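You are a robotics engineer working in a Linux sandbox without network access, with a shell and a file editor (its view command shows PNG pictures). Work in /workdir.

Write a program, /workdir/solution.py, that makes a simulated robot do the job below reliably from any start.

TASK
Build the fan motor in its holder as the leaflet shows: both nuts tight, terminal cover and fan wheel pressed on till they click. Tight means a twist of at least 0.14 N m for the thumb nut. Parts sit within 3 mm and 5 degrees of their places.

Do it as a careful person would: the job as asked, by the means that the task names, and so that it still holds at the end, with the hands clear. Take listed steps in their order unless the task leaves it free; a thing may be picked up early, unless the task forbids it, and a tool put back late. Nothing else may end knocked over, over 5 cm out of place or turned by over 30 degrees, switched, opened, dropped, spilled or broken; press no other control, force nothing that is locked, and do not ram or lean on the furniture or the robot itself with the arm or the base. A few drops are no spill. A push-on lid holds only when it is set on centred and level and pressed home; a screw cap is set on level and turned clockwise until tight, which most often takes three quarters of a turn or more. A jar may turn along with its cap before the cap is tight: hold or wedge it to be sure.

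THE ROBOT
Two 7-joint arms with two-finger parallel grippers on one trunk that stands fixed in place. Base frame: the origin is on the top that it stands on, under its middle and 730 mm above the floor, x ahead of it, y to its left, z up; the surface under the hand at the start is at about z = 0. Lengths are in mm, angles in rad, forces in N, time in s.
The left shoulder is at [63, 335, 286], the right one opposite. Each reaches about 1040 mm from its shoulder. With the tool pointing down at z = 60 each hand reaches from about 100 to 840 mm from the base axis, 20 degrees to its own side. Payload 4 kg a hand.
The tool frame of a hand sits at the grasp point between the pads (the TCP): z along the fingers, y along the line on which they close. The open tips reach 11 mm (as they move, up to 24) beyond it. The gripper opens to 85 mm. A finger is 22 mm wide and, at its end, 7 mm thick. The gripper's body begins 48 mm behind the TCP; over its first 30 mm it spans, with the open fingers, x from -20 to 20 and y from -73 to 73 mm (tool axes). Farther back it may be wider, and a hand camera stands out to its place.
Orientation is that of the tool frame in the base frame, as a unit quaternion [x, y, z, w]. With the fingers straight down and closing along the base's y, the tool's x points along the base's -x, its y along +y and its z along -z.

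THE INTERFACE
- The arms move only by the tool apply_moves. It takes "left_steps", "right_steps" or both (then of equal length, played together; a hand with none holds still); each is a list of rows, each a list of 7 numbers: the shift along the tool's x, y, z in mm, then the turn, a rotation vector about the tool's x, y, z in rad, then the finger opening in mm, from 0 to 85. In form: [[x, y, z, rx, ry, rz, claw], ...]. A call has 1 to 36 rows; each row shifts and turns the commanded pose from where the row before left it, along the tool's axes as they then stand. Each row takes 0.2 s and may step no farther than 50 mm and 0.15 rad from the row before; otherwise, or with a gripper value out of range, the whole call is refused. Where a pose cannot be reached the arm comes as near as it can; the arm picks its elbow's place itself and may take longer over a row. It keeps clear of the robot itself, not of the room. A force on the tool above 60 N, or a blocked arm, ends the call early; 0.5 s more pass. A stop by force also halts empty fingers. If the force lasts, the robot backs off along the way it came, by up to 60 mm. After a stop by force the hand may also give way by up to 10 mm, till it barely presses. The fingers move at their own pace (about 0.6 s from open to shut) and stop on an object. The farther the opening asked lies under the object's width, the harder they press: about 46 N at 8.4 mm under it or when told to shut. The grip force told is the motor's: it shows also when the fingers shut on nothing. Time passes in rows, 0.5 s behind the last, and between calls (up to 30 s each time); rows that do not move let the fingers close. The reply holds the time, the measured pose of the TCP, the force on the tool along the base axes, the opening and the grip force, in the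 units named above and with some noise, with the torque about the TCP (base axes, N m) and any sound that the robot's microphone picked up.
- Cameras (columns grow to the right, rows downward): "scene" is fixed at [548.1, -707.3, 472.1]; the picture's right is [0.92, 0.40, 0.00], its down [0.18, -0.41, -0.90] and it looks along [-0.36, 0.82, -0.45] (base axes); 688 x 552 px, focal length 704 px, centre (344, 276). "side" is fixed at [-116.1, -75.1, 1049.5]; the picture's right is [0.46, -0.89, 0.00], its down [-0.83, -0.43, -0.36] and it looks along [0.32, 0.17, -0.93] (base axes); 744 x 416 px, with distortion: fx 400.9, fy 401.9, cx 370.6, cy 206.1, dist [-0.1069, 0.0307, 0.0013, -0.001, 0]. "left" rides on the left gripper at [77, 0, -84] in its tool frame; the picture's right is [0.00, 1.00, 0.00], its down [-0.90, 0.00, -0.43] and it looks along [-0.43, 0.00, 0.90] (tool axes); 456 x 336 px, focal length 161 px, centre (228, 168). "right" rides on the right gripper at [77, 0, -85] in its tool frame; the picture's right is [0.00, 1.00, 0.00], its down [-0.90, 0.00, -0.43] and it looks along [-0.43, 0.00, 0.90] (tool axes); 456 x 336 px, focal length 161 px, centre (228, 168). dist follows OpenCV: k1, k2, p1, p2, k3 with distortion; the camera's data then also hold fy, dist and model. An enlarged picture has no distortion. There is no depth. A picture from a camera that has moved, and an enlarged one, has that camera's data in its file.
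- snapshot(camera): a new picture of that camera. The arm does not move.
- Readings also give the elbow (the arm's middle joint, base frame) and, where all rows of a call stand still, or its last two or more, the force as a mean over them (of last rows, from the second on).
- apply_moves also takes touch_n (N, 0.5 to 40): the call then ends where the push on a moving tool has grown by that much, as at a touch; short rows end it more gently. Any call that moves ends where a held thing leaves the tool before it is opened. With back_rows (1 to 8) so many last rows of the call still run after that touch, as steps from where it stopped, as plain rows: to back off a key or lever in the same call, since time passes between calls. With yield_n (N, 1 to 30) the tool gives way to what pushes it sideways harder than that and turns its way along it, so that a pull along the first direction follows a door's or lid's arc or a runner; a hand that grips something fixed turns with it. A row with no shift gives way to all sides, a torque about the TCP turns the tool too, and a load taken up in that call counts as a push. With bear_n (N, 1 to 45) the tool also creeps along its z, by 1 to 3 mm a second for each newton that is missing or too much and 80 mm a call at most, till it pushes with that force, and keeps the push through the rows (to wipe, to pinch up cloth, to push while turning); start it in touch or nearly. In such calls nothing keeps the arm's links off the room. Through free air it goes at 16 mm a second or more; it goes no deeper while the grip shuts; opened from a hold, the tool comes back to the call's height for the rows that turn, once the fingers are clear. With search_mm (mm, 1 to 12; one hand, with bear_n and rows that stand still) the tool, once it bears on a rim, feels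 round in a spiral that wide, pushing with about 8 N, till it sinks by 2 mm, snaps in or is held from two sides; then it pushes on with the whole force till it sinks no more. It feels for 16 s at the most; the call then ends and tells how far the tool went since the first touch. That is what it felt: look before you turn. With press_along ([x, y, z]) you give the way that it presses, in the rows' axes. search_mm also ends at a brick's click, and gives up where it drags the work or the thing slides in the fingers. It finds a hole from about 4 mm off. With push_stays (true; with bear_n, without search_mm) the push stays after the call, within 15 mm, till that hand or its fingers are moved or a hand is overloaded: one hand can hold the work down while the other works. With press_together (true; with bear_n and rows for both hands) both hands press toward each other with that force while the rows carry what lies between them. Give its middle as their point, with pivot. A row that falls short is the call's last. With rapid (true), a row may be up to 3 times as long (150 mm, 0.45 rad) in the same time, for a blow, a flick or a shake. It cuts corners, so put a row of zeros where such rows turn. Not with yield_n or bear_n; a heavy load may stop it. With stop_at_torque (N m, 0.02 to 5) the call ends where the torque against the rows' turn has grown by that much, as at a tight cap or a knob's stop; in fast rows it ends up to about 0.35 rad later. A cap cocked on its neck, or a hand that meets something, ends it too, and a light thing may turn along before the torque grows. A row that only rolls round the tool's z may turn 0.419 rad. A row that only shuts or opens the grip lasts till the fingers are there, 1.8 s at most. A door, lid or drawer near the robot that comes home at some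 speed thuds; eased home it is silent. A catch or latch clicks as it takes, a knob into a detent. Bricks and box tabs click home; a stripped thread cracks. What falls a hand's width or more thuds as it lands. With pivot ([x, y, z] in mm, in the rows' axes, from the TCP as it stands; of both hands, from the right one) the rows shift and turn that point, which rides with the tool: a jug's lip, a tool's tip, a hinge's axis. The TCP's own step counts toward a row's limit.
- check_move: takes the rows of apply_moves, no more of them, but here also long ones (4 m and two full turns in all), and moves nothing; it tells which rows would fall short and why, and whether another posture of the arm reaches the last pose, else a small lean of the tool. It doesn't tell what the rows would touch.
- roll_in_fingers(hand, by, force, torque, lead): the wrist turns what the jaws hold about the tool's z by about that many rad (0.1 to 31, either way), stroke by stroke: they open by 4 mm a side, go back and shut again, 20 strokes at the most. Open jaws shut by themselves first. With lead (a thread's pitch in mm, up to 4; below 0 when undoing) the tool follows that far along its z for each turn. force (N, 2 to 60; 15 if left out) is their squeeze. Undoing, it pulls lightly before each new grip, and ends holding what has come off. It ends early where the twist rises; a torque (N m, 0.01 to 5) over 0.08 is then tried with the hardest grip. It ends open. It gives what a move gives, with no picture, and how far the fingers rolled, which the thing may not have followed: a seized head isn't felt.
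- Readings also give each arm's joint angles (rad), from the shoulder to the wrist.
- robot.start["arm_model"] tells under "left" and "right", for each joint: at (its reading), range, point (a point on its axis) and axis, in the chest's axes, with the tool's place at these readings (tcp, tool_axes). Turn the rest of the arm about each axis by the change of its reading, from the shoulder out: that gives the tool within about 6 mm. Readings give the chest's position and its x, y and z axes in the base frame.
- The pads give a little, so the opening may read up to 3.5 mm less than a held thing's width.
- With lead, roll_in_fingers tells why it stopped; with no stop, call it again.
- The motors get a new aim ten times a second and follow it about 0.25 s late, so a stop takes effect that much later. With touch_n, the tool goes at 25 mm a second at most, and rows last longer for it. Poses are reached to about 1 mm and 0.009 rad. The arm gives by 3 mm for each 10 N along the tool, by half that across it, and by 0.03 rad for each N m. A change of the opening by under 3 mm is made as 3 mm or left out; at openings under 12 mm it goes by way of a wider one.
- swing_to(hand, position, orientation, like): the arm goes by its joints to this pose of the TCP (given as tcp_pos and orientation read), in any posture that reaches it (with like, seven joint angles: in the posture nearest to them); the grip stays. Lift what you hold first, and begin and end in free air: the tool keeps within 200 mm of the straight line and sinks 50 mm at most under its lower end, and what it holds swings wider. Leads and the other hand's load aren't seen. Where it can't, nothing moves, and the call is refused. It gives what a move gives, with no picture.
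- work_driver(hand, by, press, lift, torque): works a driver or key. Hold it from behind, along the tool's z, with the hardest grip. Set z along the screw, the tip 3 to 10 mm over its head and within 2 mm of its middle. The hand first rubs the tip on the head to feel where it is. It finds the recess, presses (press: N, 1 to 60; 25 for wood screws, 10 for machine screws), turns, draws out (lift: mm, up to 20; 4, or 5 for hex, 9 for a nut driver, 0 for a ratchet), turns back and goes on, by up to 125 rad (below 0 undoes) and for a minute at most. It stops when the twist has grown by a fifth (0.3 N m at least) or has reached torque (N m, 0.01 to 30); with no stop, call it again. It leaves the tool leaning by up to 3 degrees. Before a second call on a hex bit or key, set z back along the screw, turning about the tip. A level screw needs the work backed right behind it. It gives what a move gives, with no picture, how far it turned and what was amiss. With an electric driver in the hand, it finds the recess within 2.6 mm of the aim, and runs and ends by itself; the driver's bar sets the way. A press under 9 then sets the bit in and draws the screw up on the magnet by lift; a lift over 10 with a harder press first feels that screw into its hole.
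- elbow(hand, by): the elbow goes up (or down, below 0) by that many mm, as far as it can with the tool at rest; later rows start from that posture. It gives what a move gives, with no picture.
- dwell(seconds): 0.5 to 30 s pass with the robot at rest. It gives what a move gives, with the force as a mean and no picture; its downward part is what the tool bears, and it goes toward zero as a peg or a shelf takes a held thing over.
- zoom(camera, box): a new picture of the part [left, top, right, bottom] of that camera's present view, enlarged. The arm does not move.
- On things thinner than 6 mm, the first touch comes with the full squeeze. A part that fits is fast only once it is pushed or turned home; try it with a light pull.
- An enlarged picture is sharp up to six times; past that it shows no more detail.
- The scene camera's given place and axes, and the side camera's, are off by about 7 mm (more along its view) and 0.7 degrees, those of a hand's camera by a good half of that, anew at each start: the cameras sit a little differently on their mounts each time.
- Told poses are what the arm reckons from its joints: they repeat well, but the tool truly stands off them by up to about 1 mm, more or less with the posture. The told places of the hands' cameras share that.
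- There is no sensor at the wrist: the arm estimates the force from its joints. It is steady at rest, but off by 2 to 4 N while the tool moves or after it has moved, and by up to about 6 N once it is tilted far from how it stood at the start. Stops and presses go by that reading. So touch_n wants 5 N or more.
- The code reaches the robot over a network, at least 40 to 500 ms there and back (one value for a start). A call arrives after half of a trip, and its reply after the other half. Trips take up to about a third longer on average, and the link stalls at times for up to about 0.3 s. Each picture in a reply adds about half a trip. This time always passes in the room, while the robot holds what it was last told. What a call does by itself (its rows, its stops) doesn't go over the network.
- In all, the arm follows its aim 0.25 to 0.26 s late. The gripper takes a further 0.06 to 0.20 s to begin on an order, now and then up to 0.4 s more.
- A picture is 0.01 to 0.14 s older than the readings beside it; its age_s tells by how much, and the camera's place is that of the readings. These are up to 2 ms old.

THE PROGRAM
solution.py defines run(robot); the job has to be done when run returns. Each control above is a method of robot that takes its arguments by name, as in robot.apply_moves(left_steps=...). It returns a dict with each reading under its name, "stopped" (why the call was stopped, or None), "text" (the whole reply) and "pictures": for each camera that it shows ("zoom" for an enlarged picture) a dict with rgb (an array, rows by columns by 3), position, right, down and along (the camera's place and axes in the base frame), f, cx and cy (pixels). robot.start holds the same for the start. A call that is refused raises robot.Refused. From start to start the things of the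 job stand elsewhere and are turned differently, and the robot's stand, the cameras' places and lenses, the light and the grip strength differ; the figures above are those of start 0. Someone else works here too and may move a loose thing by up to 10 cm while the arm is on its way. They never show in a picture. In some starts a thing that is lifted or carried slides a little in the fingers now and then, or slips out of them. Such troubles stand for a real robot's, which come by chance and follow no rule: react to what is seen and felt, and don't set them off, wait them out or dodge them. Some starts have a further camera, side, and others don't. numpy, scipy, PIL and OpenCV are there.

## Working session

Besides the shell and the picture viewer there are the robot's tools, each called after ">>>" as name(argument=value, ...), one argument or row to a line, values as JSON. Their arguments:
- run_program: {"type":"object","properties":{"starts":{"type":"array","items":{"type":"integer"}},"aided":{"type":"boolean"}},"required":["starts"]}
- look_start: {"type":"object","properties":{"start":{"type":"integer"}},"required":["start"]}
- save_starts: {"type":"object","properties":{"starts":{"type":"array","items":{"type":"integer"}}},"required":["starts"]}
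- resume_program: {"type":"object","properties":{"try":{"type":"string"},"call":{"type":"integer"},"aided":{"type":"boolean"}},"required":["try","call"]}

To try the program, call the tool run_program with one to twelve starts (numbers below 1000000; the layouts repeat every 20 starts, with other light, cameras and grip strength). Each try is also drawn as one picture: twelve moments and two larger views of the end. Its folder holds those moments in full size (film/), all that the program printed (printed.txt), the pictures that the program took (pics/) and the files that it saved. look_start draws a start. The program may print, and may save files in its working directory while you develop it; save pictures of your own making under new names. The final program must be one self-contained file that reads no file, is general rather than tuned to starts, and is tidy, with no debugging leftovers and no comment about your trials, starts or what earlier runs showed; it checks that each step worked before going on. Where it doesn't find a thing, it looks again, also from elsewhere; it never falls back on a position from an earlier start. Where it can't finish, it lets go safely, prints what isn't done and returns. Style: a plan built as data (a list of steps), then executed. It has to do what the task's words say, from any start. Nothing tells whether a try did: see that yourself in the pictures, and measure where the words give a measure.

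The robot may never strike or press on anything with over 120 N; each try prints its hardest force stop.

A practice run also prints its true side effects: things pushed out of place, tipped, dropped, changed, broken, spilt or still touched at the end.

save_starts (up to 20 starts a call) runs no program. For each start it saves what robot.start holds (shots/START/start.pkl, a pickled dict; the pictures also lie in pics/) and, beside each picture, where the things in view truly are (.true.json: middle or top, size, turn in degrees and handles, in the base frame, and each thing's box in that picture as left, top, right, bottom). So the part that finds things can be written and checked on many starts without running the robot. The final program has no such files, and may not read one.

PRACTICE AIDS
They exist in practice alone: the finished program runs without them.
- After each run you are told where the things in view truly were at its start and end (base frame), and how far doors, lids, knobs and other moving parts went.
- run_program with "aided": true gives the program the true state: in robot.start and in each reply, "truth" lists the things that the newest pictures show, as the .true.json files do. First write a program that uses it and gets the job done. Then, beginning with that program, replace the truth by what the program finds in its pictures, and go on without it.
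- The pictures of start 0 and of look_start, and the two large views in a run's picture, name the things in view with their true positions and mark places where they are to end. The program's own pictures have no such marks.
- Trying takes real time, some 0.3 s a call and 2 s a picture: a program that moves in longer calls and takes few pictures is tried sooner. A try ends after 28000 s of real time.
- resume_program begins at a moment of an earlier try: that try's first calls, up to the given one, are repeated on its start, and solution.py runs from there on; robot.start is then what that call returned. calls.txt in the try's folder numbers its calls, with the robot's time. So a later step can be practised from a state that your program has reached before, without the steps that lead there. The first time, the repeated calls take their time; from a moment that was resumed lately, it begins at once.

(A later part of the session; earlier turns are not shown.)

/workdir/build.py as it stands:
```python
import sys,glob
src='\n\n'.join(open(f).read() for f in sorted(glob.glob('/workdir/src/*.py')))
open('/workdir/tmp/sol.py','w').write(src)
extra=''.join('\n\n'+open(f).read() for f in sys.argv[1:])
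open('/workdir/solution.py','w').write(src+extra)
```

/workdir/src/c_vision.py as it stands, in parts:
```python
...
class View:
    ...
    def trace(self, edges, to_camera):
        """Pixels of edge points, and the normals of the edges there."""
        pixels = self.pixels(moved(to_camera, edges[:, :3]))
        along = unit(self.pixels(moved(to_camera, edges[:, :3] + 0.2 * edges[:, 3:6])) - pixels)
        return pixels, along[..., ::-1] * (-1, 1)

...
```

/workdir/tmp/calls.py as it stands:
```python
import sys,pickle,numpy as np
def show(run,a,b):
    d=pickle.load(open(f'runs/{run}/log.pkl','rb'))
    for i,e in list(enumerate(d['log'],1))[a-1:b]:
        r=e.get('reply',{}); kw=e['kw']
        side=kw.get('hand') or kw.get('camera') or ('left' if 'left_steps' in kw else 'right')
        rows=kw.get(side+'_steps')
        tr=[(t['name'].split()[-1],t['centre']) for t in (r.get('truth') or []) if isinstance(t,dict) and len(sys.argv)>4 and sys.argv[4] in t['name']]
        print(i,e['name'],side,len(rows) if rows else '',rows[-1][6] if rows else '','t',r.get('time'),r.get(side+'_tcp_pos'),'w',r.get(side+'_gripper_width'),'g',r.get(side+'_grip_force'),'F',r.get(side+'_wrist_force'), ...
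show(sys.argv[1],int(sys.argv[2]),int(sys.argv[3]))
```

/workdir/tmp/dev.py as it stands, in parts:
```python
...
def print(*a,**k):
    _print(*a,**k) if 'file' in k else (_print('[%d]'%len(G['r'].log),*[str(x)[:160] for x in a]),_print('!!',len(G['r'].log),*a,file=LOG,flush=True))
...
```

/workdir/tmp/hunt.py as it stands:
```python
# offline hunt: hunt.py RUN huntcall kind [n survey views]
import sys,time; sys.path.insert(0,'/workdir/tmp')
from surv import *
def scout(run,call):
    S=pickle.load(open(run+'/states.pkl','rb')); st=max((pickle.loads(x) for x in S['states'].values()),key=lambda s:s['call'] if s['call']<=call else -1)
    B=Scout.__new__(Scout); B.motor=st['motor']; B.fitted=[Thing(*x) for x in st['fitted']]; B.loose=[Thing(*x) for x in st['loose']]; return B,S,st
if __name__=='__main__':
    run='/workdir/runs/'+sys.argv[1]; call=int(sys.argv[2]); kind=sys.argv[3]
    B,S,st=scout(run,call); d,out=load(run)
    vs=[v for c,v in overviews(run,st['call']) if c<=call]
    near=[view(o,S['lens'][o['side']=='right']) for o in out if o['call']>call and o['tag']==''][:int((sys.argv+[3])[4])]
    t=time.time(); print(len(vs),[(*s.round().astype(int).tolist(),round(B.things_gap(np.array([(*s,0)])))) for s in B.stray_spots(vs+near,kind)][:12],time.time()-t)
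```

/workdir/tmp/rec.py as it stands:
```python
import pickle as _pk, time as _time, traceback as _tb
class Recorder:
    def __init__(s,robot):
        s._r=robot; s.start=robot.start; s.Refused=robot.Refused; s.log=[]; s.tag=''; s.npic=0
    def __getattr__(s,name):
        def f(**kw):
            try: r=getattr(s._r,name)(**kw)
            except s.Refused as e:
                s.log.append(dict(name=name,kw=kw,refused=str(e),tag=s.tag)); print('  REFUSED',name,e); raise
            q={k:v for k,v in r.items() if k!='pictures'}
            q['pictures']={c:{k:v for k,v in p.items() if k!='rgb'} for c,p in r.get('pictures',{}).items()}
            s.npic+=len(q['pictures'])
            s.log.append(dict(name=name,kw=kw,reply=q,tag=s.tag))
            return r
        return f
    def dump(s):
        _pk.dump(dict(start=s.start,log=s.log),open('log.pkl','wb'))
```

View /workdir/tmp/leaf0.png

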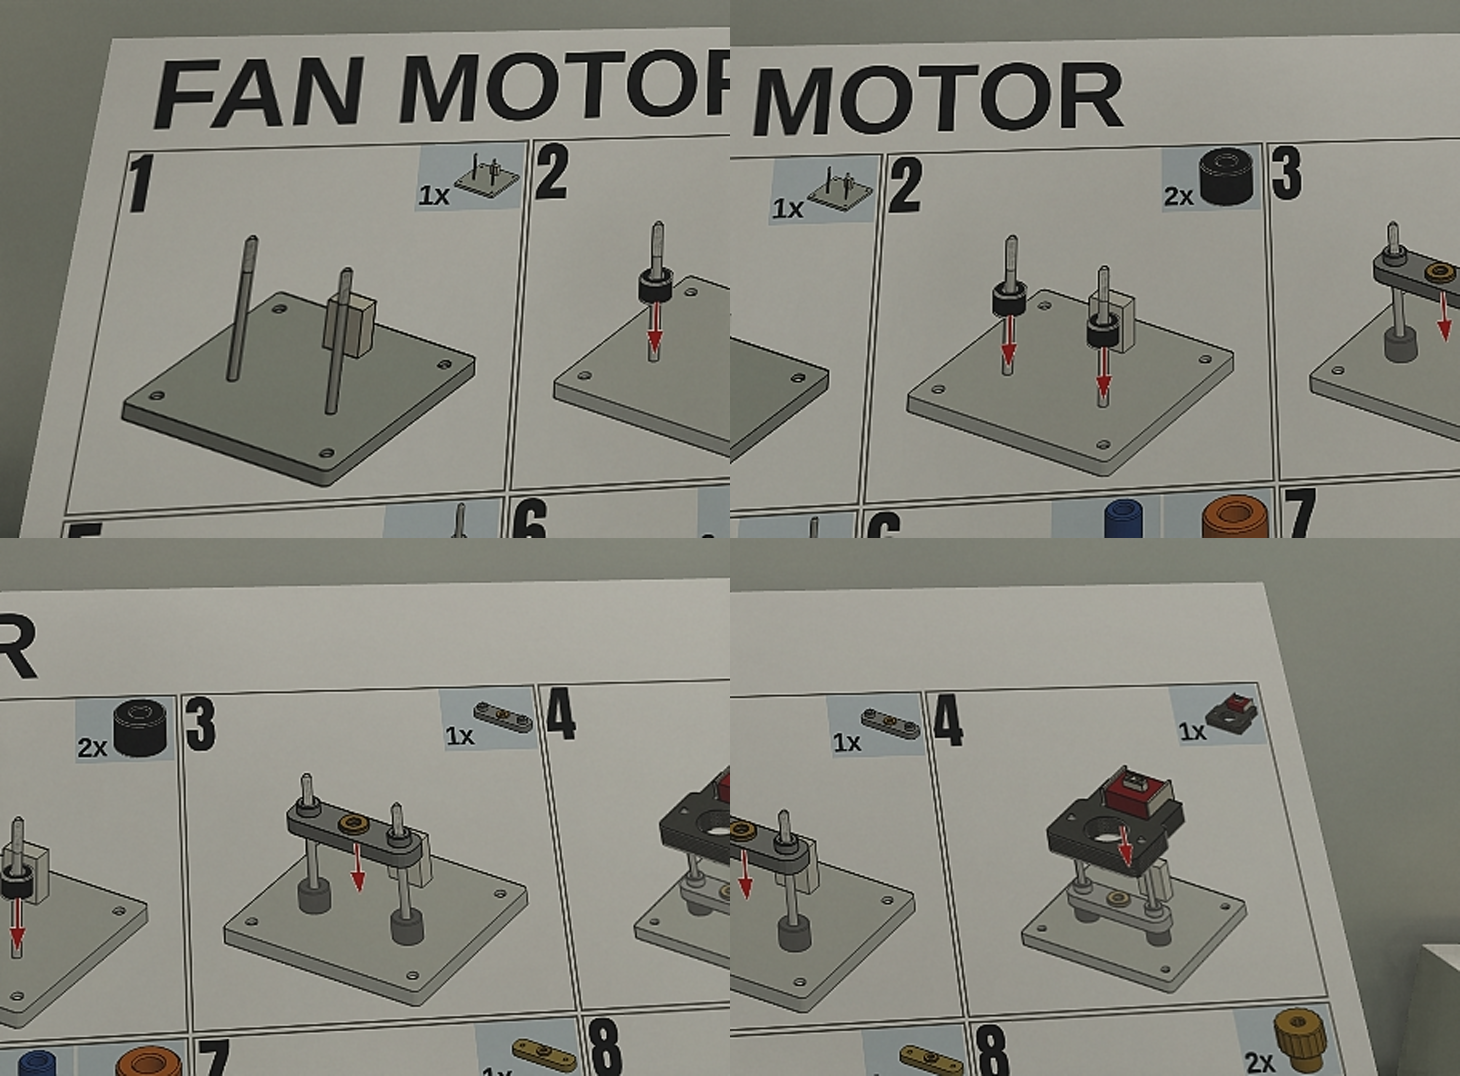

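View /workdir/tmp/leaf1.png

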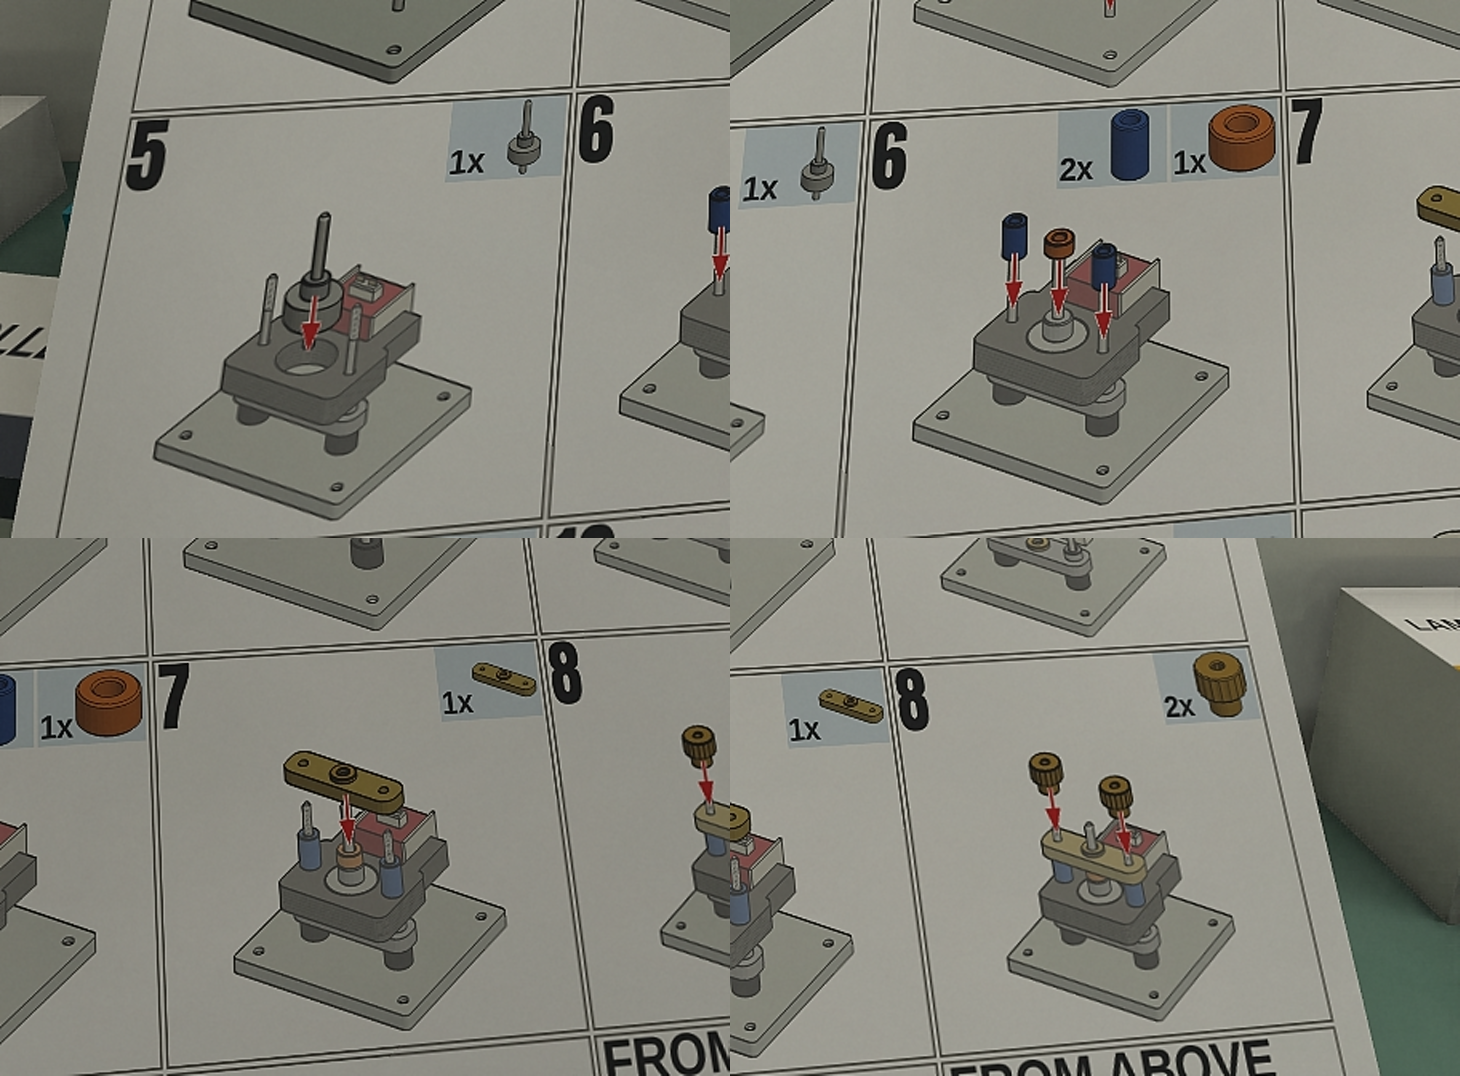

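View /workdir/tmp/leaf2.png

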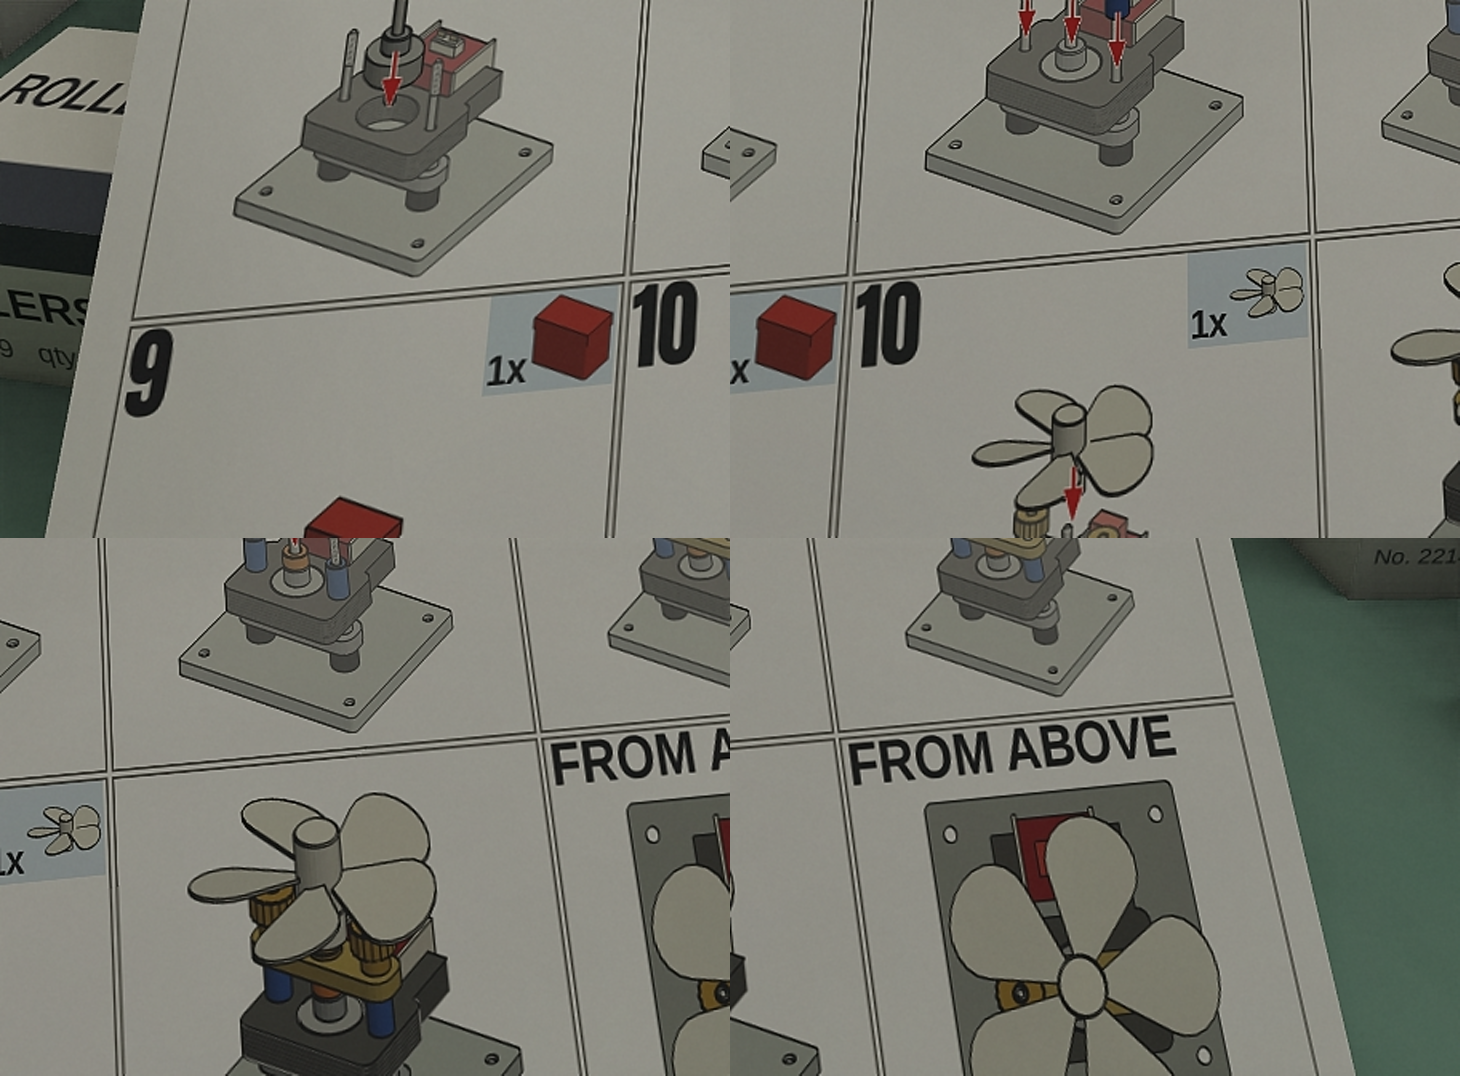

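```bash
cd /workdir && for r in 49 52 51; do echo "=== $r"; grep -vE "^   fit|likeness|holds|^   > [0-9]+ (lower|press_home)" runs/027_start$r/trace.txt | cut -c1-170 | grep -vE "^     height" | sed -n 1,75p | grep -vE "^STEP (1[0-9]|[0-1]) "; done
```

```text
=== 49
  stock 4 strap(48,-242) stator(385,216) nut(325,-64) cover(383,-117) spacer(429,93) nut(301,195) spacer(434,138) collar(257,176) rotor(224,311) bridge(171,0) fan(326,-23
STEP 2 slide on bush call 65 t 154.3
  pick bush left [365. 309.   0.] lean 0 0 w 16 (0.0, 0.0) cost 0.27 call 65 
STEP 3 slide on bush call 87 t 204.9
  pick bush right [180. 133.   0.] lean 0 0 w 16 (0.0, 0.0) cost 0.36 call 87 
!! 95 slide on bush: the fingers missed the bush
  stock 4 strap(47,-241) stator(385,216) nut(324,-64) cover(383,-117) nut(301,195) spacer(429,92) spacer(435,138) collar(257,176) bridge(170,1) fan(325,-229) bush(134,83)
  inspect bush calls 130 150 [134.  83.   6.] -> [133.5  82.4   5.8] tilt 0  rest 0.76
  pick bush right [133.  82.   0.] lean 0 0 w 16 (0.0, 0.0) cost 0.26 call 150 
STEP 4 slide on bridge call 174 t 440.7
  pick bridge right [170.   1.   0.] lean 0 0 w 22 (0.0, 0.0) cost 0.18 call 174 
STEP 5 slide on stator call 197 t 482.4
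  pick stator left [389. 234.   0.] lean 0 0 w 72 (0, 9) cost 0.3 call 197 
STEP 6 slide on rotor call 221 t 542.6
  pick rotor right [224. 311.   0.] lean 0 0 w 15 (0.0, 0.0) cost 1.23 call 221 
STEP 7 slide on spacer call 245 t 595.0
  pick spacer left [429.  92.   0.] lean 0 0 w 12.3 (0.0, 0.0) cost 0.08 call 245 
STEP 8 slide on spacer call 268 t 642.0
  pick spacer left [435. 138.   0.] lean 0 0 w 12.3 (0.0, 0.0) cost 0.1 call 268 
STEP 9 slide on collar call 290 t 682.6
  pick collar right [257. 176.   0.] lean 0 0 w 15 (0.0, 0.0) cost 0.54 call 290 
  pick strap left [  47. -241.    0.] lean 32 32 w 76 (0.0, 0.0) cost 2.96 call 313 staging
!! 315 slide on strap: there is no free way for the left hand
  stock 4 strap(47,-241) nut(325,-64) cover(383,-117) fan(326,-230) nut(301,195)  
  inspect strap calls 348 353 [  47. -241.    5.] -> [  53.9 -236.6    5.7] tilt 177  rest 0.63
  pick strap left [  54. -237.   11.] lean 30 32 w 76 (0.0, 0.0) cost 2.62 call 353 staging
   > 366 set_down {'touch_n': 7} at [220.6 -87.6  12.1] F [0.1 0.1 1.3] w 76.4  the force on the tool changed by as much as was asked; the   
  inspect strap calls 368 387 [ 200. -160.    6.] -> [ 201.9 -162.3    5.3] tilt 0  rest 0.92
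  pick strap left [ 202. -162.    0.] lean 0 0 w 22 (0.0, 0.0) cost 0.43 call 387 
  pick nut right [325. -64.   0.] lean 0 0 w 21.5 (0.0, 0.0) cost 0.14 call 408 
   > 466 carry_out {} at [-28.6   0.7 117.5] F [-0.4 -1.5  0.9] w 32.5 the twist at the wrist rose to the torque asked for  fingers rolled: 0.0 strokes: 2 stopped: the tw
  pick nut left [301. 195.   0.] lean 0 0 w 21.5 (0.0, 0.0) cost 0.4 call 470 
   > 530 carry_out {} at [ 27.3   0.  116.9] F [ 0.7 -0.2  1.6] w 32.8 the twist at the wrist rose to the torque asked for  fingers rolled: 0.017 strokes: 2 stopped: the 
  pick cover right [ 383. -117.    0.] lean 0 0 w 12.6 (0.0, 0.0) cost 0.13 call 534 
  pick fan right [ 323. -232.    0.] lean 0 0 w 22 (0.0, 0.0) cost 0.28 call 566 
END t 1484.2 cpu 81.49 MB 228
=== 52
  stock 4 spacer(404,-209) cover(227,-24) nut(373,-160) bush(425,-106) collar(277,128) nut(367,182) bush(278,202) rotor(478,202) fan(187,-187) bridge(198,292) strap(227,4
STEP 2 slide on bush call 65 t 149.7
  pick bush right [ 425. -106.    0.] lean 0 0 w 16 (0.0, 0.0) cost 0.09 call 65 
STEP 3 slide on bush call 90 t 224.8
  pick bush right [278. 202.   0.] lean 0 0 w 16 (0.0, 0.0) cost 0.59 call 90 
STEP 4 slide on bridge call 113 t 263.2
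  pick bridge right [198. 292.   0.] lean 0 0 w 22 (0.0, 0.0) cost 1.18 call 113 
   > 124 follow {} at [-269.3 -127.7   90.7] F [0.6 1.  0.1] w 15.2  the held thing left the tool; the commanded pose is now the thud stopped (right hand): the held thing
!! 124 slide on bridge: stopped (right hand): the held thing left the tool; the commanded pose is now the measured one
  stock 4 spacer(403,-209) cover(227,-24) nut(373,-160) nut(367,182) collar(278,128) fan(187,-187) rotor(478,202) strap(225,49) spacer(198,-324) stator(128,-39) MISSING {
  hunt bridge call 159 [array([212.3, 279.8,   0. ])]
  hunted [(array([235., 304.,   8.]), 179)]  tumb 0.00 tumb 0.87
  inspect bridge calls 198 216 [235. 304.   8.] -> [235.3 303.8   7.7] tilt 180  rest 0.00 tumb 0.84
  pick bridge left [235. 304.  15.] lean 45 45 w 76 (0.0, 0.0) cost 2.82 call 216 staging
!! 229   REFUSED swing_to it found no way there; nothing moved
!! 231   REFUSED swing_to it found no way there; nothing moved
   > 237 set_down {'touch_n': 7} at [-193.9  -94.9   11. ] F [-0.3 -2.3  2.9] w 76.0  the force on the tool changed by as much as was asked; the   
  inspect bridge calls 239 259 [240. 200.  11.] -> [239.1 199.2  11.1] tilt 90  rest 0.60
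  pick bridge right [244. 204.  11.] lean 40 50 w 76 (0.0, 0.0) cost 2.31 call 259 staging
   > 274 set_down {'touch_n': 7} at [-288.8 -139.4    8.6] F [ 0.9  1.3 -2. ] w 76.0  the force on the tool changed by as much as was asked; the   
  inspect bridge calls 276 291 [200. 300.   7.] -> [200.2 299.4   6.8] tilt 0  rest 0.87
  pick bridge right [200. 299.   0.] lean 0 0 w 22 (0.0, 0.0) cost 1.07 call 291 
STEP 5 slide on stator call 314 t 825.4
  pick stator left [116. -24.   0.] lean 23 23 w 72 (0, 9) cost 1.52 call 314 staging
   > 329 set_down {'touch_n': 7} at [-168.9 -178.2   -0.4] F [-0.3  1.5 -1.1] w 72.0  the force on the tool changed by as much as was asked; the   
  inspect stator calls 331 348 [180. 180.  15.] -> [178.6 180.3  14.6] tilt 0  rest 0.93
  pick stator right [160. 180.   0.] lean 0 0 w 72 (0, 9) cost 0.46 call 348 
STEP 6 slide on rotor call 371 t 958.1
  pick rotor left [478. 202.   0.] lean 0 0 w 15 (0.0, 0.0) cost 0.09 call 371 
STEP 7 slide on spacer call 393 t 1001.9
  pick spacer right [ 403. -209.    0.] lean 0 0 w 12.3 (0.0, 0.0) cost 0.16 call 393 
!! 401 slide on spacer: the fingers missed the spacer
  stock 4 cover(227,-24) nut(373,-160) nut(367,182) spacer(440,-283) fan(187,-187) collar(278,128) spacer(198,-324) strap(226,54)  
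  inspect spacer calls 436 455 [ 440. -283.   10.] -> [ 440.2 -283.     9.5] tilt 0  rest 0.92
  inspect spacer calls 455 469 [ 198. -324.   10.] -> [ 198.4 -324.9    9.5] tilt 0  rest 0.79
  pick spacer right [ 440. -283.    0.] lean 0 0 w 12.3 (0.0, 0.0) cost 0.13 call 469 
STEP 8 slide on spacer call 492 t 1238.8
  pick spacer left [ 198. -325.    0.] lean 0 0 w 12.3 (0.0, 0.0) cost 1.28 call 492 
STEP 9 slide on collar call 515 t 1290.3
  pick collar left [278. 128.   0.] lean 0 0 w 15 (0.0, 0.0) cost 0.25 call 515 
  pick strap left [226.  54.   0.] lean 0 0 w 22 (0.0, 0.0) cost 0.19 call 537 
  pick nut left [367. 182.   0.] lean 0 0 w 21.5 (0.0, 0.0) cost 0.13 call 558 
   > 610 carry_out {} at [-28.2   0.1 117.4] F [-1.7  0.3  1.5] w 32.3   fingers rolled: 0.803 strokes: 1
!! 614 screw tight nut: the nut is not tight yet
   > 630 carry_out {} at [-27.4   0.5 117.5] F [-1.3 -0.1 -1.7] w 32.3 the twist at the wrist rose to the torque asked for  fingers rolled: 0.035 strokes: 2 stopped: the 
  pick nut right [ 373. -160.    0.] lean 0 0 w 21.5 (0.0, 0.0) cost 0.18 call 634 
   > 692 carry_out {} at [ 28.3  -0.4 116.9] F [ 0.1  0.8 -0.5] w 33.3 the twist at the wrist rose to the torque asked for  fingers rolled: 0.017 strokes: 2 stopped: the 
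  pick cover left [227. -24.   0.] lean 0 0 w 12.6 (0.0, 0.0) cost 0.17 call 696 
  pick fan left [ 184. -189.    0.] lean 0 0 w 22 (0.0, 0.0) cost 0.47 call 720 
END t 1835.8 cpu 114.05 MB 342
=== 51
  stock 4 strap(478,4) cover(442,-153) nut(185,-107) bridge(105,182) collar(421,-189) spacer(356,-150) stator(459,137) spacer(38,-230) nut(223,-57) rotor(543,217) fan(341
STEP 2 slide on bush call 65 t 153.7
  pick bush left [338.  87.   0.] lean 0 0 w 16 (0.0, 0.0) cost 0.12 call 65 
STEP 3 slide on bush call 87 t 204.7
  pick bush left [258. 111.   0.] lean 0 0 w 16 (0.0, 0.0) cost 0.26 call 87 
STEP 4 slide on bridge call 110 t 245.6
  pick bridge right [105. 182.   0.] lean 0 0 w 22 (0.0, 0.0) cost 0.51 call 110 
STEP 5 slide on stator call 134 t 300.0
  pick stator left [467. 120.   0.] lean 0 0 w 72 (0, 9) cost 0.06 call 134 
STEP 6 slide on rotor call 158 t 351.5
  pick rotor left [543. 217.   0.] lean 0 0 w 15 (0.0, 0.0) cost 0.08 call 158 
STEP 7 slide on spacer call 179 t 387.5
  pick spacer right [ 356. -150.    0.] lean 0 0 w 12.3 (0.0, 0.0) cost 0.2 call 179 
STEP 8 slide on spacer call 203 t 441.4
  pick spacer left [  38. -230.    0.] lean 23 23 w 12.3 (0.0, 0.0) cost 1.45 call 203 staging
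   > 217 follow {} at [ 89.7 -78.9 101.2] F [ 0.2  1.4 -1.1] w 6.3  the held thing left the tool; the commanded pose is now the thud stopped (left hand): the held thing l
!! 217 slide on spacer: stopped (left hand): the held thing left the tool; the commanded pose is now the measured one
  stock 4 nut(185,-107) cover(442,-153) collar(421,-189) nut(223,-58) fan(341,-327) strap(478,4) spacer(253,-67)  
  inspect spacer calls 251 271 [253. -67.  10.] -> [256.7 -67.2   4.7] tilt 91  rest 0.80
  pick spacer left [255. -77.   5.] lean 1 0 w 19 [-1.5  0. ] cost 1.18 call 271 staging
   > 284 set_down {'touch_n': 7} at [-111.   -38.2    5.1] F [ 1.2  0.4 -1.1] w 18.9  the force on the tool changed by as much as was asked; the   
  inspect spacer calls 286 305 [300.  80.   6.] -> [300.2  79.7   4.6] tilt 90  rest 0.89
  pick spacer left [300.  89.   5.] lean 0 0 w 12.3 (0.0, 0.0) cost 0.13 call 305 staging
   > 318 set_down {'touch_n': 7} at [-107.5  -91.6    5.1] F [ 1.4  0.6 -0.5] w 11.1  the force on the tool changed by as much as was asked; the   
  inspect spacer calls 320 339 [240.  60.   6.] -> [239.8  59.4   4.7] tilt 90  rest 0.88
  pick spacer left [247.  66.   5.] lean 46 45 w 12.3 (0.0, 0.0) cost 2.72 call 339 staging
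   > 352 set_down {'touch_n': 7} at [ -40.5 -118.8    1.3] F [ 0.2  1.2 -0.5] w 11.5  the force on the tool changed by as much as was asked; the   
  inspect spacer calls 354 373 [220.   0.  10.] -> [219.6  -0.3   9.5] tilt 0  rest 0.89
  pick spacer right [220.  -0.   0.] lean 0 0 w 12.3 (0.0, 0.0) cost 0.12 call 373 
!! 381 slide on spacer: the fingers missed the spacer
  stock 4 strap(478,4) cover(441,-155) nut(185,-108) spacer(275,80) collar(421,-189) nut(223,-57) fan(341,-326)  
  inspect spacer calls 421 441 [275.  80.  10.] -> [275.8  79.5   9.5] tilt 0  rest 0.87
  pick spacer right [276.  79.   0.] lean 0 0 w 12.3 (0.0, 0.0) cost 0.21 call 441 
STEP 9 slide on collar call 463 t 1084.4
  pick collar right [ 421. -189.    0.] lean 0 0 w 15 (0.0, 0.0) cost 0.12 call 463 
  pick strap left [478.   4.   0.] lean 0 0 w 22 (0.0, 0.0) cost 0.16 call 484 
   > 495 glide {} at [-43.  140.6  87. ] F [1.4 0.2 0.5] w 16.0  the held thing left the tool; the commanded pose is now the  
!! 495 slide on strap: stopped in row 3 (left hand): the held thing left the tool; the commanded pose is now the measured one
  stock 4 strap(478,5) nut(185,-108) cover(441,-155) nut(223,-57) fan(341,-327)  
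  inspect strap calls 529 549 [478.   5.   5.] -> [477.9   4.2   5.3] tilt 0  rest 0.94
  pick strap right [478.   4.   0.] lean 0 0 w 22 (0.0, 0.0) cost 0.19 call 549 
  pick nut right [223. -57.   0.] lean 0 0 w 21.5 (0.0, 0.0) cost 0.18 call 571 
   > 628 carry_out {} at [-28.7   0.3 117.1] F [0.1 0.6 1.1] w 32.3 the twist at the wrist rose to the torque asked for  fingers rolled: 0.017 strokes: 2 stopped: the twi
  pick nut left [ 185. -108.    0.] lean 0 0 w 21.5 (0.0, 0.0) cost 0.31 call 632 
   > 644 follow {} at [ 59.1 -94.1  95.4] F [0.  1.8 0.7] w 15.1  the held thing left the tool; the commanded pose is now the thud stopped (left hand): the held thing lef
!! 644 slide on nut: stopped (left hand): the held thing left the tool; the commanded pose is now the measured one
  stock 4 cover(441,-153) nut(234,-101) fan(341,-327)  
  inspect nut calls 678 698 [ 234. -101.   10.] -> [ 234.  -101.9    9.8] tilt 0  rest 0.79
  pick nut left [ 234. -102.    0.] lean 0 0 w 21.5 (0.0, 0.0) cost 0.28 call 698 
   > 756 carry_out {} at [ 27.5   1.  117.2] F [ 1.1  0.5 -2.8] w 32.3 the twist at the wrist rose to the torque asked for  fingers rolled: 0.017 strokes: 2 stopped: the 
  pick cover right [ 441. -153.    0.] lean 0 0 w 12.6 (0.0, 0.0) cost 0.05 call 760 
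  pick fan right [ 337. -327.    0.] lean 0 0 w 22 (0.0, 0.0) cost 0.29 call 793 
END t 1962.6 cpu 124.49 MB 239
```

```bash
cd /workdir && python - <<'E'
import glob,re,collections,numpy as np
S=collections.defaultdict(list); H=collections.defaultdict(list); srch=collections.Counter(); n=collections.Counter()
for r in sorted(glob.glob('runs/027_start*')):
    step=''
    for l in open(r+'/trace.txt'):
        if l.startswith('STEP'): step=' '.join(l.split()[2:5]).replace(' call',''); n[step]+=1
        m=re.match(r'\s+fit (\w+) (\w+)? ?pic.*sup ([\d.]+) (\d+)',l)
        if m and m[1]!='height_on_motor': S[m[1],step].append(float(m[3]))
        m=re.match(r'\s+height (\S+)',l)
        if m: H[step].append(None if m[1]=='None' else float(m[1]))
        if ' lower ' in l and 'bear_n' in l: srch[step]+=1
for k,v in sorted(S.items()): print(k,len(v),'min',sorted(v)[:3],'med',np.median(v))
for k,v in H.items(): print(k,'none',v.count(None),'range',min(x for x in v if x is not None),max(x for x in v if x is not None),'searches',srch[k],'/',n[k])
E
```

```text
('calibrate', 'find bracket') 24 min [0.78, 0.82, 0.83] med 0.92
('pick', 'slide on bridge') 32 min [0.31, 0.66, 0.68] med 0.875
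('pick', 'slide on bush') 51 min [0.5, 0.5, 0.52] med 0.74
('pick', 'slide on collar') 24 min [0.73, 0.75, 0.75] med 0.88
('pick', 'slide on cover') 26 min [0.48, 0.49, 0.73] med 0.82
('pick', 'slide on fan') 25 min [0.72, 0.79, 0.79] med 0.89
('pick', 'slide on nut') 52 min [0.42, 0.45, 0.47] med 0.65
('pick', 'slide on rotor') 24 min [0.58, 0.67, 0.69] med 0.755
('pick', 'slide on spacer') 61 min [0.7, 0.73, 0.75] med 0.9
('pick', 'slide on stator') 28 min [0.47, 0.59, 0.61] med 0.895
('pick', 'slide on strap') 28 min [0.41, 0.65, 0.67] med 0.885
('watch_held', 'slide on bridge') 12 min [0.88, 0.9, 0.9] med 0.915
('watch_held', 'slide on bush') 24 min [0.74, 0.83, 0.87] med 0.915
('watch_held', 'slide on collar') 12 min [0.88, 0.91, 0.92] med 0.95
('watch_held', 'slide on cover') 12 min [0.78, 0.81, 0.83] med 0.855
('watch_held', 'slide on fan') 12 min [0.87, 0.89, 0.9] med 0.92
('watch_held', 'slide on nut') 25 min [0.43, 0.7, 0.78] med 0.94
('watch_held', 'slide on rotor') 13 min [0.5, 0.84, 0.89] med 0.91
('watch_held', 'slide on spacer') 25 min [0.54, 0.82, 0.88] med 0.94
('watch_held', 'slide on stator') 12 min [0.91, 0.92, 0.93] med 0.96
('watch_held', 'slide on strap') 12 min [0.95, 0.95, 0.96] med 0.965
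('watch_motor', 'check motor') 12 min [0.75, 0.79, 0.8] med 0.825
('watch_motor', 'press home cover') 11 min [0.78, 0.8, 0.83] med 0.88
('watch_motor', 'press home fan') 12 min [0.67, 0.7, 0.79] med 0.815
('watch_motor', 'screw tight nut') 56 min [0.74, 0.78, 0.78] med 0.85
('watch_motor', 'slide on bridge') 24 min [0.72, 0.76, 0.78] med 0.88
('watch_motor', 'slide on bush') 48 min [0.74, 0.75, 0.77] med 0.885
('watch_motor', 'slide on collar') 24 min [0.79, 0.79, 0.82] med 0.86
('watch_motor', 'slide on cover') 24 min [0.79, 0.79, 0.81] med 0.865
('watch_motor', 'slide on fan') 24 min [0.79, 0.84, 0.86] med 0.89
('watch_motor', 'slide on nut') 48 min [0.76, 0.81, 0.81] med 0.885
('watch_motor', 'slide on rotor') 24 min [0.8, 0.84, 0.84] med 0.915
('watch_motor', 'slide on spacer') 49 min [0.73, 0.78, 0.79] med 0.87
('watch_motor', 'slide on stator') 24 min [0.76, 0.78, 0.81] med 0.94
('watch_motor', 'slide on strap') 24 min [0.78, 0.84, 0.84] med 0.9
slide on bush none 0 range -2.19 1.59 searches 6 / 24
slide on bridge none 0 range -1.66 -0.19 searches 3 / 12
slide on stator none 0 range -2.2 0.33 searches 0 / 12
slide on rotor none 0 range -0.58 0.92 searches 0 / 12
slide on spacer none 1 range -1.14 1.89 searches 12 / 24
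slide on collar none 0 range -0.58 1.24 searches 1 / 12
slide on strap none 0 range -0.43 0.81 searches 0 / 12
slide on nut none 0 range -1.35 1.15 searches 0 / 24
screw tight nut none 0 range -1.42 6.39 searches 0 / 24
slide on cover none 0 range -1.06 0.96 searches 5 / 12
slide on fan none 0 range -0.57 0.39 searches 0 / 12
```

```bash
cd /workdir && cat tmp/gr.py | head -60; cat tmp/fake.py | head -60; sed -n '/STEP 10/,/STEP 11/p' runs/027_start49/trace.txt | cut -c1-170; sed -n '/STEP 10/,/STEP 11/p' runs/026_start29/trace.txt | cut -c1-170
```

```text
# offline: redo the inspections of a run and ask for a grasp.  gr.py RUN [indices]
import sys,time; sys.path.insert(0,'/workdir/tmp')
from hunt import *
from fake import Fake
import sol
def builder(run,call,d):
    _,S,st=scout(run,call); B=Builder(Fake(d['start']),[]); B.tried=[]; B.motor=st['motor']; B.fitted=[Thing(*x) for x in st['fitted']]
    B.clutter=S['clutter'].astype(float); return B,S,st
def true(d,a,b,kind,near):
    c=[np.array(t['centre']) for e in d['log'][a:b] for t in (e.get('reply',{}).get('truth') or []) if isinstance(t,dict) and kind in t['name'] and 'bracket' not in t['name']]
    return min(c,key=lambda x:np.linalg.norm(x-near)) if c else None
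def main(name,idx,pics=True):
    run='/workdir/runs/'+name; d,out=load(run); S=pickle.load(open(run+'/states.pkl','rb')); ims=[]
    for n,I in enumerate(S['insp']):
        if idx and n not in idx: continue
        B,S,st=builder(run,I['a'],d); na=1+len(B.fitted)
        B.motor=I['others'][0][1]; B.loose=[Thing(k,p) for k,p in I['others'][na:]]
        vs=[view(o,S['lens'][o['side']=='right']) for o in out if I['a']<o['call']<=I['b']]
        B.views_round=lambda *a:vs; t=Thing(I['kind'],I['start']); B.loose.append(t); t0=time.time(); sc=[]
        rp,tp=sol.resting_pose,sol.tumbled_pose
        sol.resting_pose=lambda *a:(lambda r:(sc.append('rest %.2f'%r[0]),r)[1])(rp(*a)); sol.tumbled_pose=lambda *a:(lambda r:(sc.append('tumb %.2f'%r[0]),r)[1])(tp(*a))
        try: B.inspect(t); ok=True
        except Trouble as e: ok=False
        finally: sol.resting_pose,sol.tumbled_pose=rp,tp
        print(name,n,I['kind'],I['a'],len(vs),sc,ok,t.middle.round(1),'motor',moved(inverse(B.motor),t.middle).round(),'tilt %.0f'%np.degrees(tilt(t.pose)),'true',true(d,I['a'],I['b'],I['kind'],t.middle),'%.0fs'%(time.time()-t0),end=' ')
        ims+=[cv2.resize(draw(v,[(t.shape,t.pose,B.solids(t))] if ok else [],1,0.6,f'{name[-7:]} {n}'),(342,252)) for v in (vs[:1]+vs[len(vs)//2:][:1])]
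        if ok:
            got=[]; B.pick=lambda g:got.append(g); B.set_down=lambda *a:None; t0=time.time()
            try:
                g=B.grasp_for(PLAN[st['index']],[t]) if PLAN[st['index']].kind==t.kind else None
                if g: got.append(g)
                else: B.rearrange(t)
                g=got[0]; print('GRASP',g.hand.side,g.thing.kind,'lean %.0f'%(180-np.degrees(tilt(g.thing.pose@g.tool))),g.grip.width,g.grip.tips,g.grip.slack,'goal z %.0f tilt %.0f'%(g.goal[2,3],np.degrees(tilt(g.goal))),'%.0fs'%(time.time()-t0))
            except Trouble as e: print(e)
        else: print()
    return ims
if __name__=='__main__':
    ims=[]
    for a in sys.argv[1:]:
        a=a.split(':'); ims+=main(a[0],[int(x) for x in a[1:]])
    mont(ims[:16],4)
# kinematic stand-in for dry runs: no physics, blank pictures
import pickle,numpy as np,sys
sys.path.insert(0,'/workdir/tmp')
from sol import *
class Fake:
    class Refused(Exception): pass
    def __init__(s,start):
        s.start=start; s.R={k:v for k,v in start.items() if k!='pictures'}; s.arm={k:Arm(k,start) for k in('left','right')}
        s.T={}
        for k in s.arm:
            T=shift(*start[k+'_tcp_pos']);T[:3,:3]=Rotation.from_quat(start[k+'_orientation']).as_matrix(); s.T[k]=T
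    def rep(s,**kw):
        for k,T in s.T.items(): s.R[k+'_tcp_pos']=T[:3,3].tolist(); s.R[k+'_orientation']=Rotation.from_matrix(T[:3,:3]).as_quat().tolist()
        return dict(s.R,stopped=None,text='',pictures={})|kw
    def apply_moves(s,**kw):
        for k in s.arm:
            for r in kw.get(k+'_steps',[]):
                assert np.linalg.norm(r[:3])<=50.01 and len(kw[k+'_steps'])<=36
                s.T[k]=s.T[k]@twist(r); s.R[k+'_gripper_width']=r[6]; s.R['time']+=.2
                q=np.array(s.R[k+'_joint angles']); q=s.arm[k].solve(s.T[k],s.arm[k].elbow_out(q),q)
                if q is None: print('FAKE: out of reach',k,s.T[k][:3,3])
                else: s.R[k+'_joint angles']=q.tolist()
        s.R['time']+=.7
        return s.rep()
    def swing_to(s,hand,position,orientation,like):
        T=shift(*position);T[:3,:3]=Rotation.from_quat(orientation).as_matrix(); s.T[hand]=T
        s.R['time']+=1+np.abs(np.subtract(like,s.R[hand+'_joint angles'])).max()/.36; s.R[hand+'_joint angles']=like; return s.rep()
    def zoom(s,camera,box):
        C=s.T[camera]@CAMERA_MOUNT; k=456/(box[2]-box[0]); p=s.start['pictures'][camera]
        return s.rep(pictures={'zoom':dict(rgb=np.zeros((336,456,3),np.uint8),position=C[:3,3],right=C[:3,0],down=C[:3,1],along=C[:3,2],f=p['f']*k,cx=(p['cx']-box[0])*k,cy=(p['cy']-box[1])*k)})
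STEP 10 slide on strap call 313 t 733.1
  pick strap left [  47. -241.    0.] lean 32 32 w 76 (0.0, 0.0) cost 2.96 call 313 staging
!! 315 slide on strap: there is no free way for the left hand
  stock 4 strap(47,-241) nut(325,-64) cover(383,-117) fan(326,-230) nut(301,195)  
  inspect strap calls 348 353 [  47. -241.    5.] -> [  53.9 -236.6    5.7] tilt 177  rest 0.63
  pick strap left [  54. -237.   11.] lean 30 32 w 76 (0.0, 0.0) cost 2.62 call 353 staging
   fit pick strap pic 357 [-0.87 -0.1   0.  ] [ 0.   0.  -0.3] sup 0.69 235
     likeness 0.67
   fit pick strap pic 361 [-0.49  0.06  0.  ] [0.  0.  1.1] sup 0.41 234
    holds 76.4 27.3
   > 366 set_down {'touch_n': 7} at [220.6 -87.6  12.1] F [0.1 0.1 1.3] w 76.4  the force on the tool changed by as much as was asked; the   
  inspect strap calls 368 387 [ 200. -160.    6.] -> [ 201.9 -162.3    5.3] tilt 0  rest 0.92
  pick strap left [ 202. -162.    0.] lean 0 0 w 22 (0.0, 0.0) cost 0.43 call 387 
   fit pick strap pic 391 [-0.1  -0.06  0.  ] [0. 0. 0.] sup 0.9 268
   fit pick strap pic 395 [-0.24  0.07  0.  ] [0.  0.  0.2] sup 0.87 244
    holds 22.1 37.7
   fit watch_held strap pic 400 [0.02 0.   0.07] [-0.   0.1  0.1] sup 0.96 241
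   fit watch_motor pic 401 [ 0.55 -0.11 -0.12] [0.   0.   0.05] [] sup 0.87 976
   > 403 lower {'touch_n': 12} at [ 0.6  0.2 73.6] F [-1.   2.   1.5] w 22.1  the force on the tool changed by as much as was asked; the   
   fit watch_motor pic 407 [-0.16 -0.06 -0.28] [ 0.    0.   -0.14] [] sup 0.9 624
   fit height_on_motor strap pic 408 [ 0.09  0.1  -0.41] [-0.1 -0.   0.5] sup 0.97 217
     likeness 0.93
   fit height_on_motor strap pic 408 [ 0.09  0.1  -0.41] [-0.1 -0.   0.5] sup 0.97 217
     likeness 0.93
     height 0.59
STEP 11 slide on nut call 408 t 975.7
STEP 10 slide on strap call 248 t 522.9
  pick strap left [  47. -242.    0.] lean 32 32 w 76 (0.0, 0.0) cost 2.96 call 248 staging
!! 250 slide on strap: there is no free way for the left hand
  stock 4 cover(382,-117) nut(324,-64) nut(301,195) fan(325,-230) strap(47,-241)  
  inspect strap calls 283 288 [  47. -241.    5.] -> [  46.6 -241.1    5.3] tilt 0  rest 0.98
  pick strap left [  47. -241.    0.] lean 40 40 w 22 (20, 0) cost 3.5 call 288 staging
   fit pick strap pic 293 [ 0.45 -0.28  0.  ] [ 0.  0. -0.] sup 0.98 252
   fit pick strap pic 297 [-0.13  0.26  0.  ] [ 0.   0.  -0.7] sup 0.94 221
    holds 22.0 28.0
   > 302 set_down {'touch_n': 7} at [218.3 -91.8   1.1] F [ 0.2 -0.5  3.5] w 22.0  the force on the tool changed by as much as was asked; the   
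  inspect strap calls 304 323 [ 200. -160.    5.] -> [ 200.2 -159.8    5.3] tilt 0  rest 0.94
  pick strap left [ 200. -160.    0.] lean 0 0 w 22 (0.0, 0.0) cost 0.42 call 323 
   fit pick strap pic 327 [0.07 0.24 0.  ] [ 0.  0. -0.] sup 0.93 266
   fit pick strap pic 331 [0.04 0.09 0.  ] [ 0.  0. -0.] sup 0.85 228
    holds 22.0 28.0
   fit watch_held strap pic 336 [-0.01 -0.    0.07] [-0.   0.1  0. ] sup 0.98 228
   fit watch_motor pic 337 [ 0.04 -0.25  0.39] [ 0.    0.   -0.23] [] sup 0.9 953
   > 339 lower {'touch_n': 12} at [ 0.2  0.5 73.4] F [ 0.  -0.9  1.6] w 22.0  the force on the tool changed by as much as was asked; the   
   fit watch_motor pic 343 [-0.15  0.35 -0.24] [ 0.  0. -0.] [] sup 0.93 615
   fit height_on_motor strap pic 344 [ 0.34 -0.02  0.02] [-0.  -0.1  0. ] sup 0.96 224
     likeness 0.91
   fit height_on_motor strap pic 344 [ 0.34 -0.02  0.02] [-0.  -0.1  0. ] sup 0.96 224
     likeness 0.91
     height 0.02
STEP 11 slide on nut call 344 t 735.1
```

```bash
cd /workdir && python build.py tmp/rec.py tmp/dev.py && python tmp/calls.py 027_start49 346 362; cat tmp/t9.py | head -30; cat tmp/t20.py | head -40; python tmp/t9.py 027_start49:353
```

```text
346 zoom right   t None None w None g None F None    
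347 zoom right   t None None w None g None F None    
348 zoom right   t None None w None g None F None    
349 apply_moves left 1 60.0 t 815.6 [400.0, 369.6, 470.3] w 60.5 g 0.2 F [-0.2, 1.1, 1.4]    
350 swing_to right   t 831.1 [399.8, -369.8, 470.0] w 85.1 g 0.1 F [-1.0, 0.1, -0.4]    
351 swing_to left   t 837.9 [97.4, -182.3, 93.7] w 60.5 g 0.1 F [1.2, 0.9, 0.7]    
352 apply_moves left 2 60.0 t 839.0 [97.9, -182.5, 94.1] w 60.5 g 0.0 F [1.0, 1.0, 0.8]    
353 zoom left   t None None w None g None F None    
354 apply_moves left 1 85.0 t 863.5 [97.9, -182.5, 94.0] w 85.1 g 0.2 F [1.3, 0.8, 1.0]    
355 swing_to left   t 873.1 [54.5, -234.4, 104.7] w 85.1 g 0.1 F [0.6, 2.1, 1.0]    
356 apply_moves left 2 85.0 t 874.2 [54.7, -234.4, 104.8] w 85.1 g 0.1 F [0.8, 2.2, 1.2]    
357 zoom left   t None None w None g None F None    
358 apply_moves left 3 85.0 t 876.0 [46.0, -236.7, 39.1] w 85.1 g 0.1 F [0.4, 2.1, 0.9]    
359 apply_moves left 6 85.0 t 877.9 [46.2, -236.4, 20.0] w 85.1 g 0.1 F [0.5, 1.5, 0.4]    
360 apply_moves left 3 71.0 t 880.0 [46.1, -236.3, 20.2] w 76.4 g 25.9 F [0.2, 1.4, 0.5]    
361 zoom left   t None None w None g None F None    
362 apply_moves left 3 71.0 t 881.6 [46.2, -237.3, 32.4] w 76.4 g 26.5 F [0.3, 1.3, 0.2]    
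import sys; sys.path.insert(0,'/workdir/tmp')
from ld import *
PAL=np.array([(90,160,90),(200,200,200),(30,30,30),(255,80,0),(0,200,220),(0,120,255),(0,0,220),(255,255,255),(128,0,128)],np.uint8)
ims=[]
for run,call in [x.split(':') for x in sys.argv[1:]]:
    d,out=load('/workdir/runs/'+run); c=[o for o in out if o['call']>=int(call)][0]; v=view(c)
    ims.append((draw(v,[],1,0.7,run[-7:]+' %d'%c['call']),PAL[v.colours]))
mont([a for a,b in ims]+[b for a,b in ims],len(ims))
# redo all recorded inspections
import sys,time; sys.path.insert(0,'/workdir/tmp')
from hunt import *
import sol, multiprocessing as mp
cv2.setNumThreads(1)
def one(run):
    d,out=load(run); S=pickle.load(open(run+'/states.pkl','rb')); R=[]; last=None
    for n,I in enumerate(S.get('insp',[])):
        B,_,st=scout(run,I['a']); na=1+len(B.fitted); B.mistaken=[]
        B.motor=I['others'][0][1]; B.loose=[Thing(k,p) for k,p in I['others'][na:]]
        vs=[view(o,S['lens'][o['side']=='right']) for o in out if I['a']<o['call']<=I['b']]
        B.views_round=lambda *a:vs; t=Thing(I['kind'],I['start']); B.loose.append(t); sc=[]
        if last is not None and t.is_near(last,3): continue
        last=Thing(t.kind,t.pose)
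        rp,tp=sol.resting_pose,sol.tumbled_pose
        sol.resting_pose=lambda *a:(lambda r:(sc.append('r%.2f'%r[0]),r)[1])(rp(*a)); sol.tumbled_pose=lambda *a:(lambda r:(sc.append('t%.2f'%r[0]),r)[1])(tp(*a))
        try: ok=B.inspect(t)
        finally: sol.resting_pose,sol.tumbled_pose=rp,tp
        name={'fan':'wheel'}.get(t.kind,t.kind)
        c=[np.array(x['centre']) for e in d['log'][max(I['a']-60,0):I['b']] for x in (e.get('reply',{}).get('truth') or []) if isinstance(x,dict) and name in x['name']]
        e=min([np.linalg.norm(x-t.middle) for x in c[-12:]],default=999)
        R.append(('%s:%d %s %s e%.0f t%.0f'%(run[-11:].replace('_start','/'),n,t.kind,''.join(sc),e,np.degrees(tilt(t.pose))),ok,e))
    return R
if __name__=='__main__':
    with mp.Pool(2) as p: R=sum(p.map(one,sys.argv[1:],1),[])
    for title,f in (('good',lambda ok,e:ok and e<6),('WRONG',lambda ok,e:ok and e>=6),('MISSED',lambda ok,e:not ok and e<20),('rejected',lambda ok,e:not ok and e>=20)):
        print(title,' | '.join(s if title!='good' else s.split(' ',1)[1] for s,ok,e in R if f(ok,e)))
```

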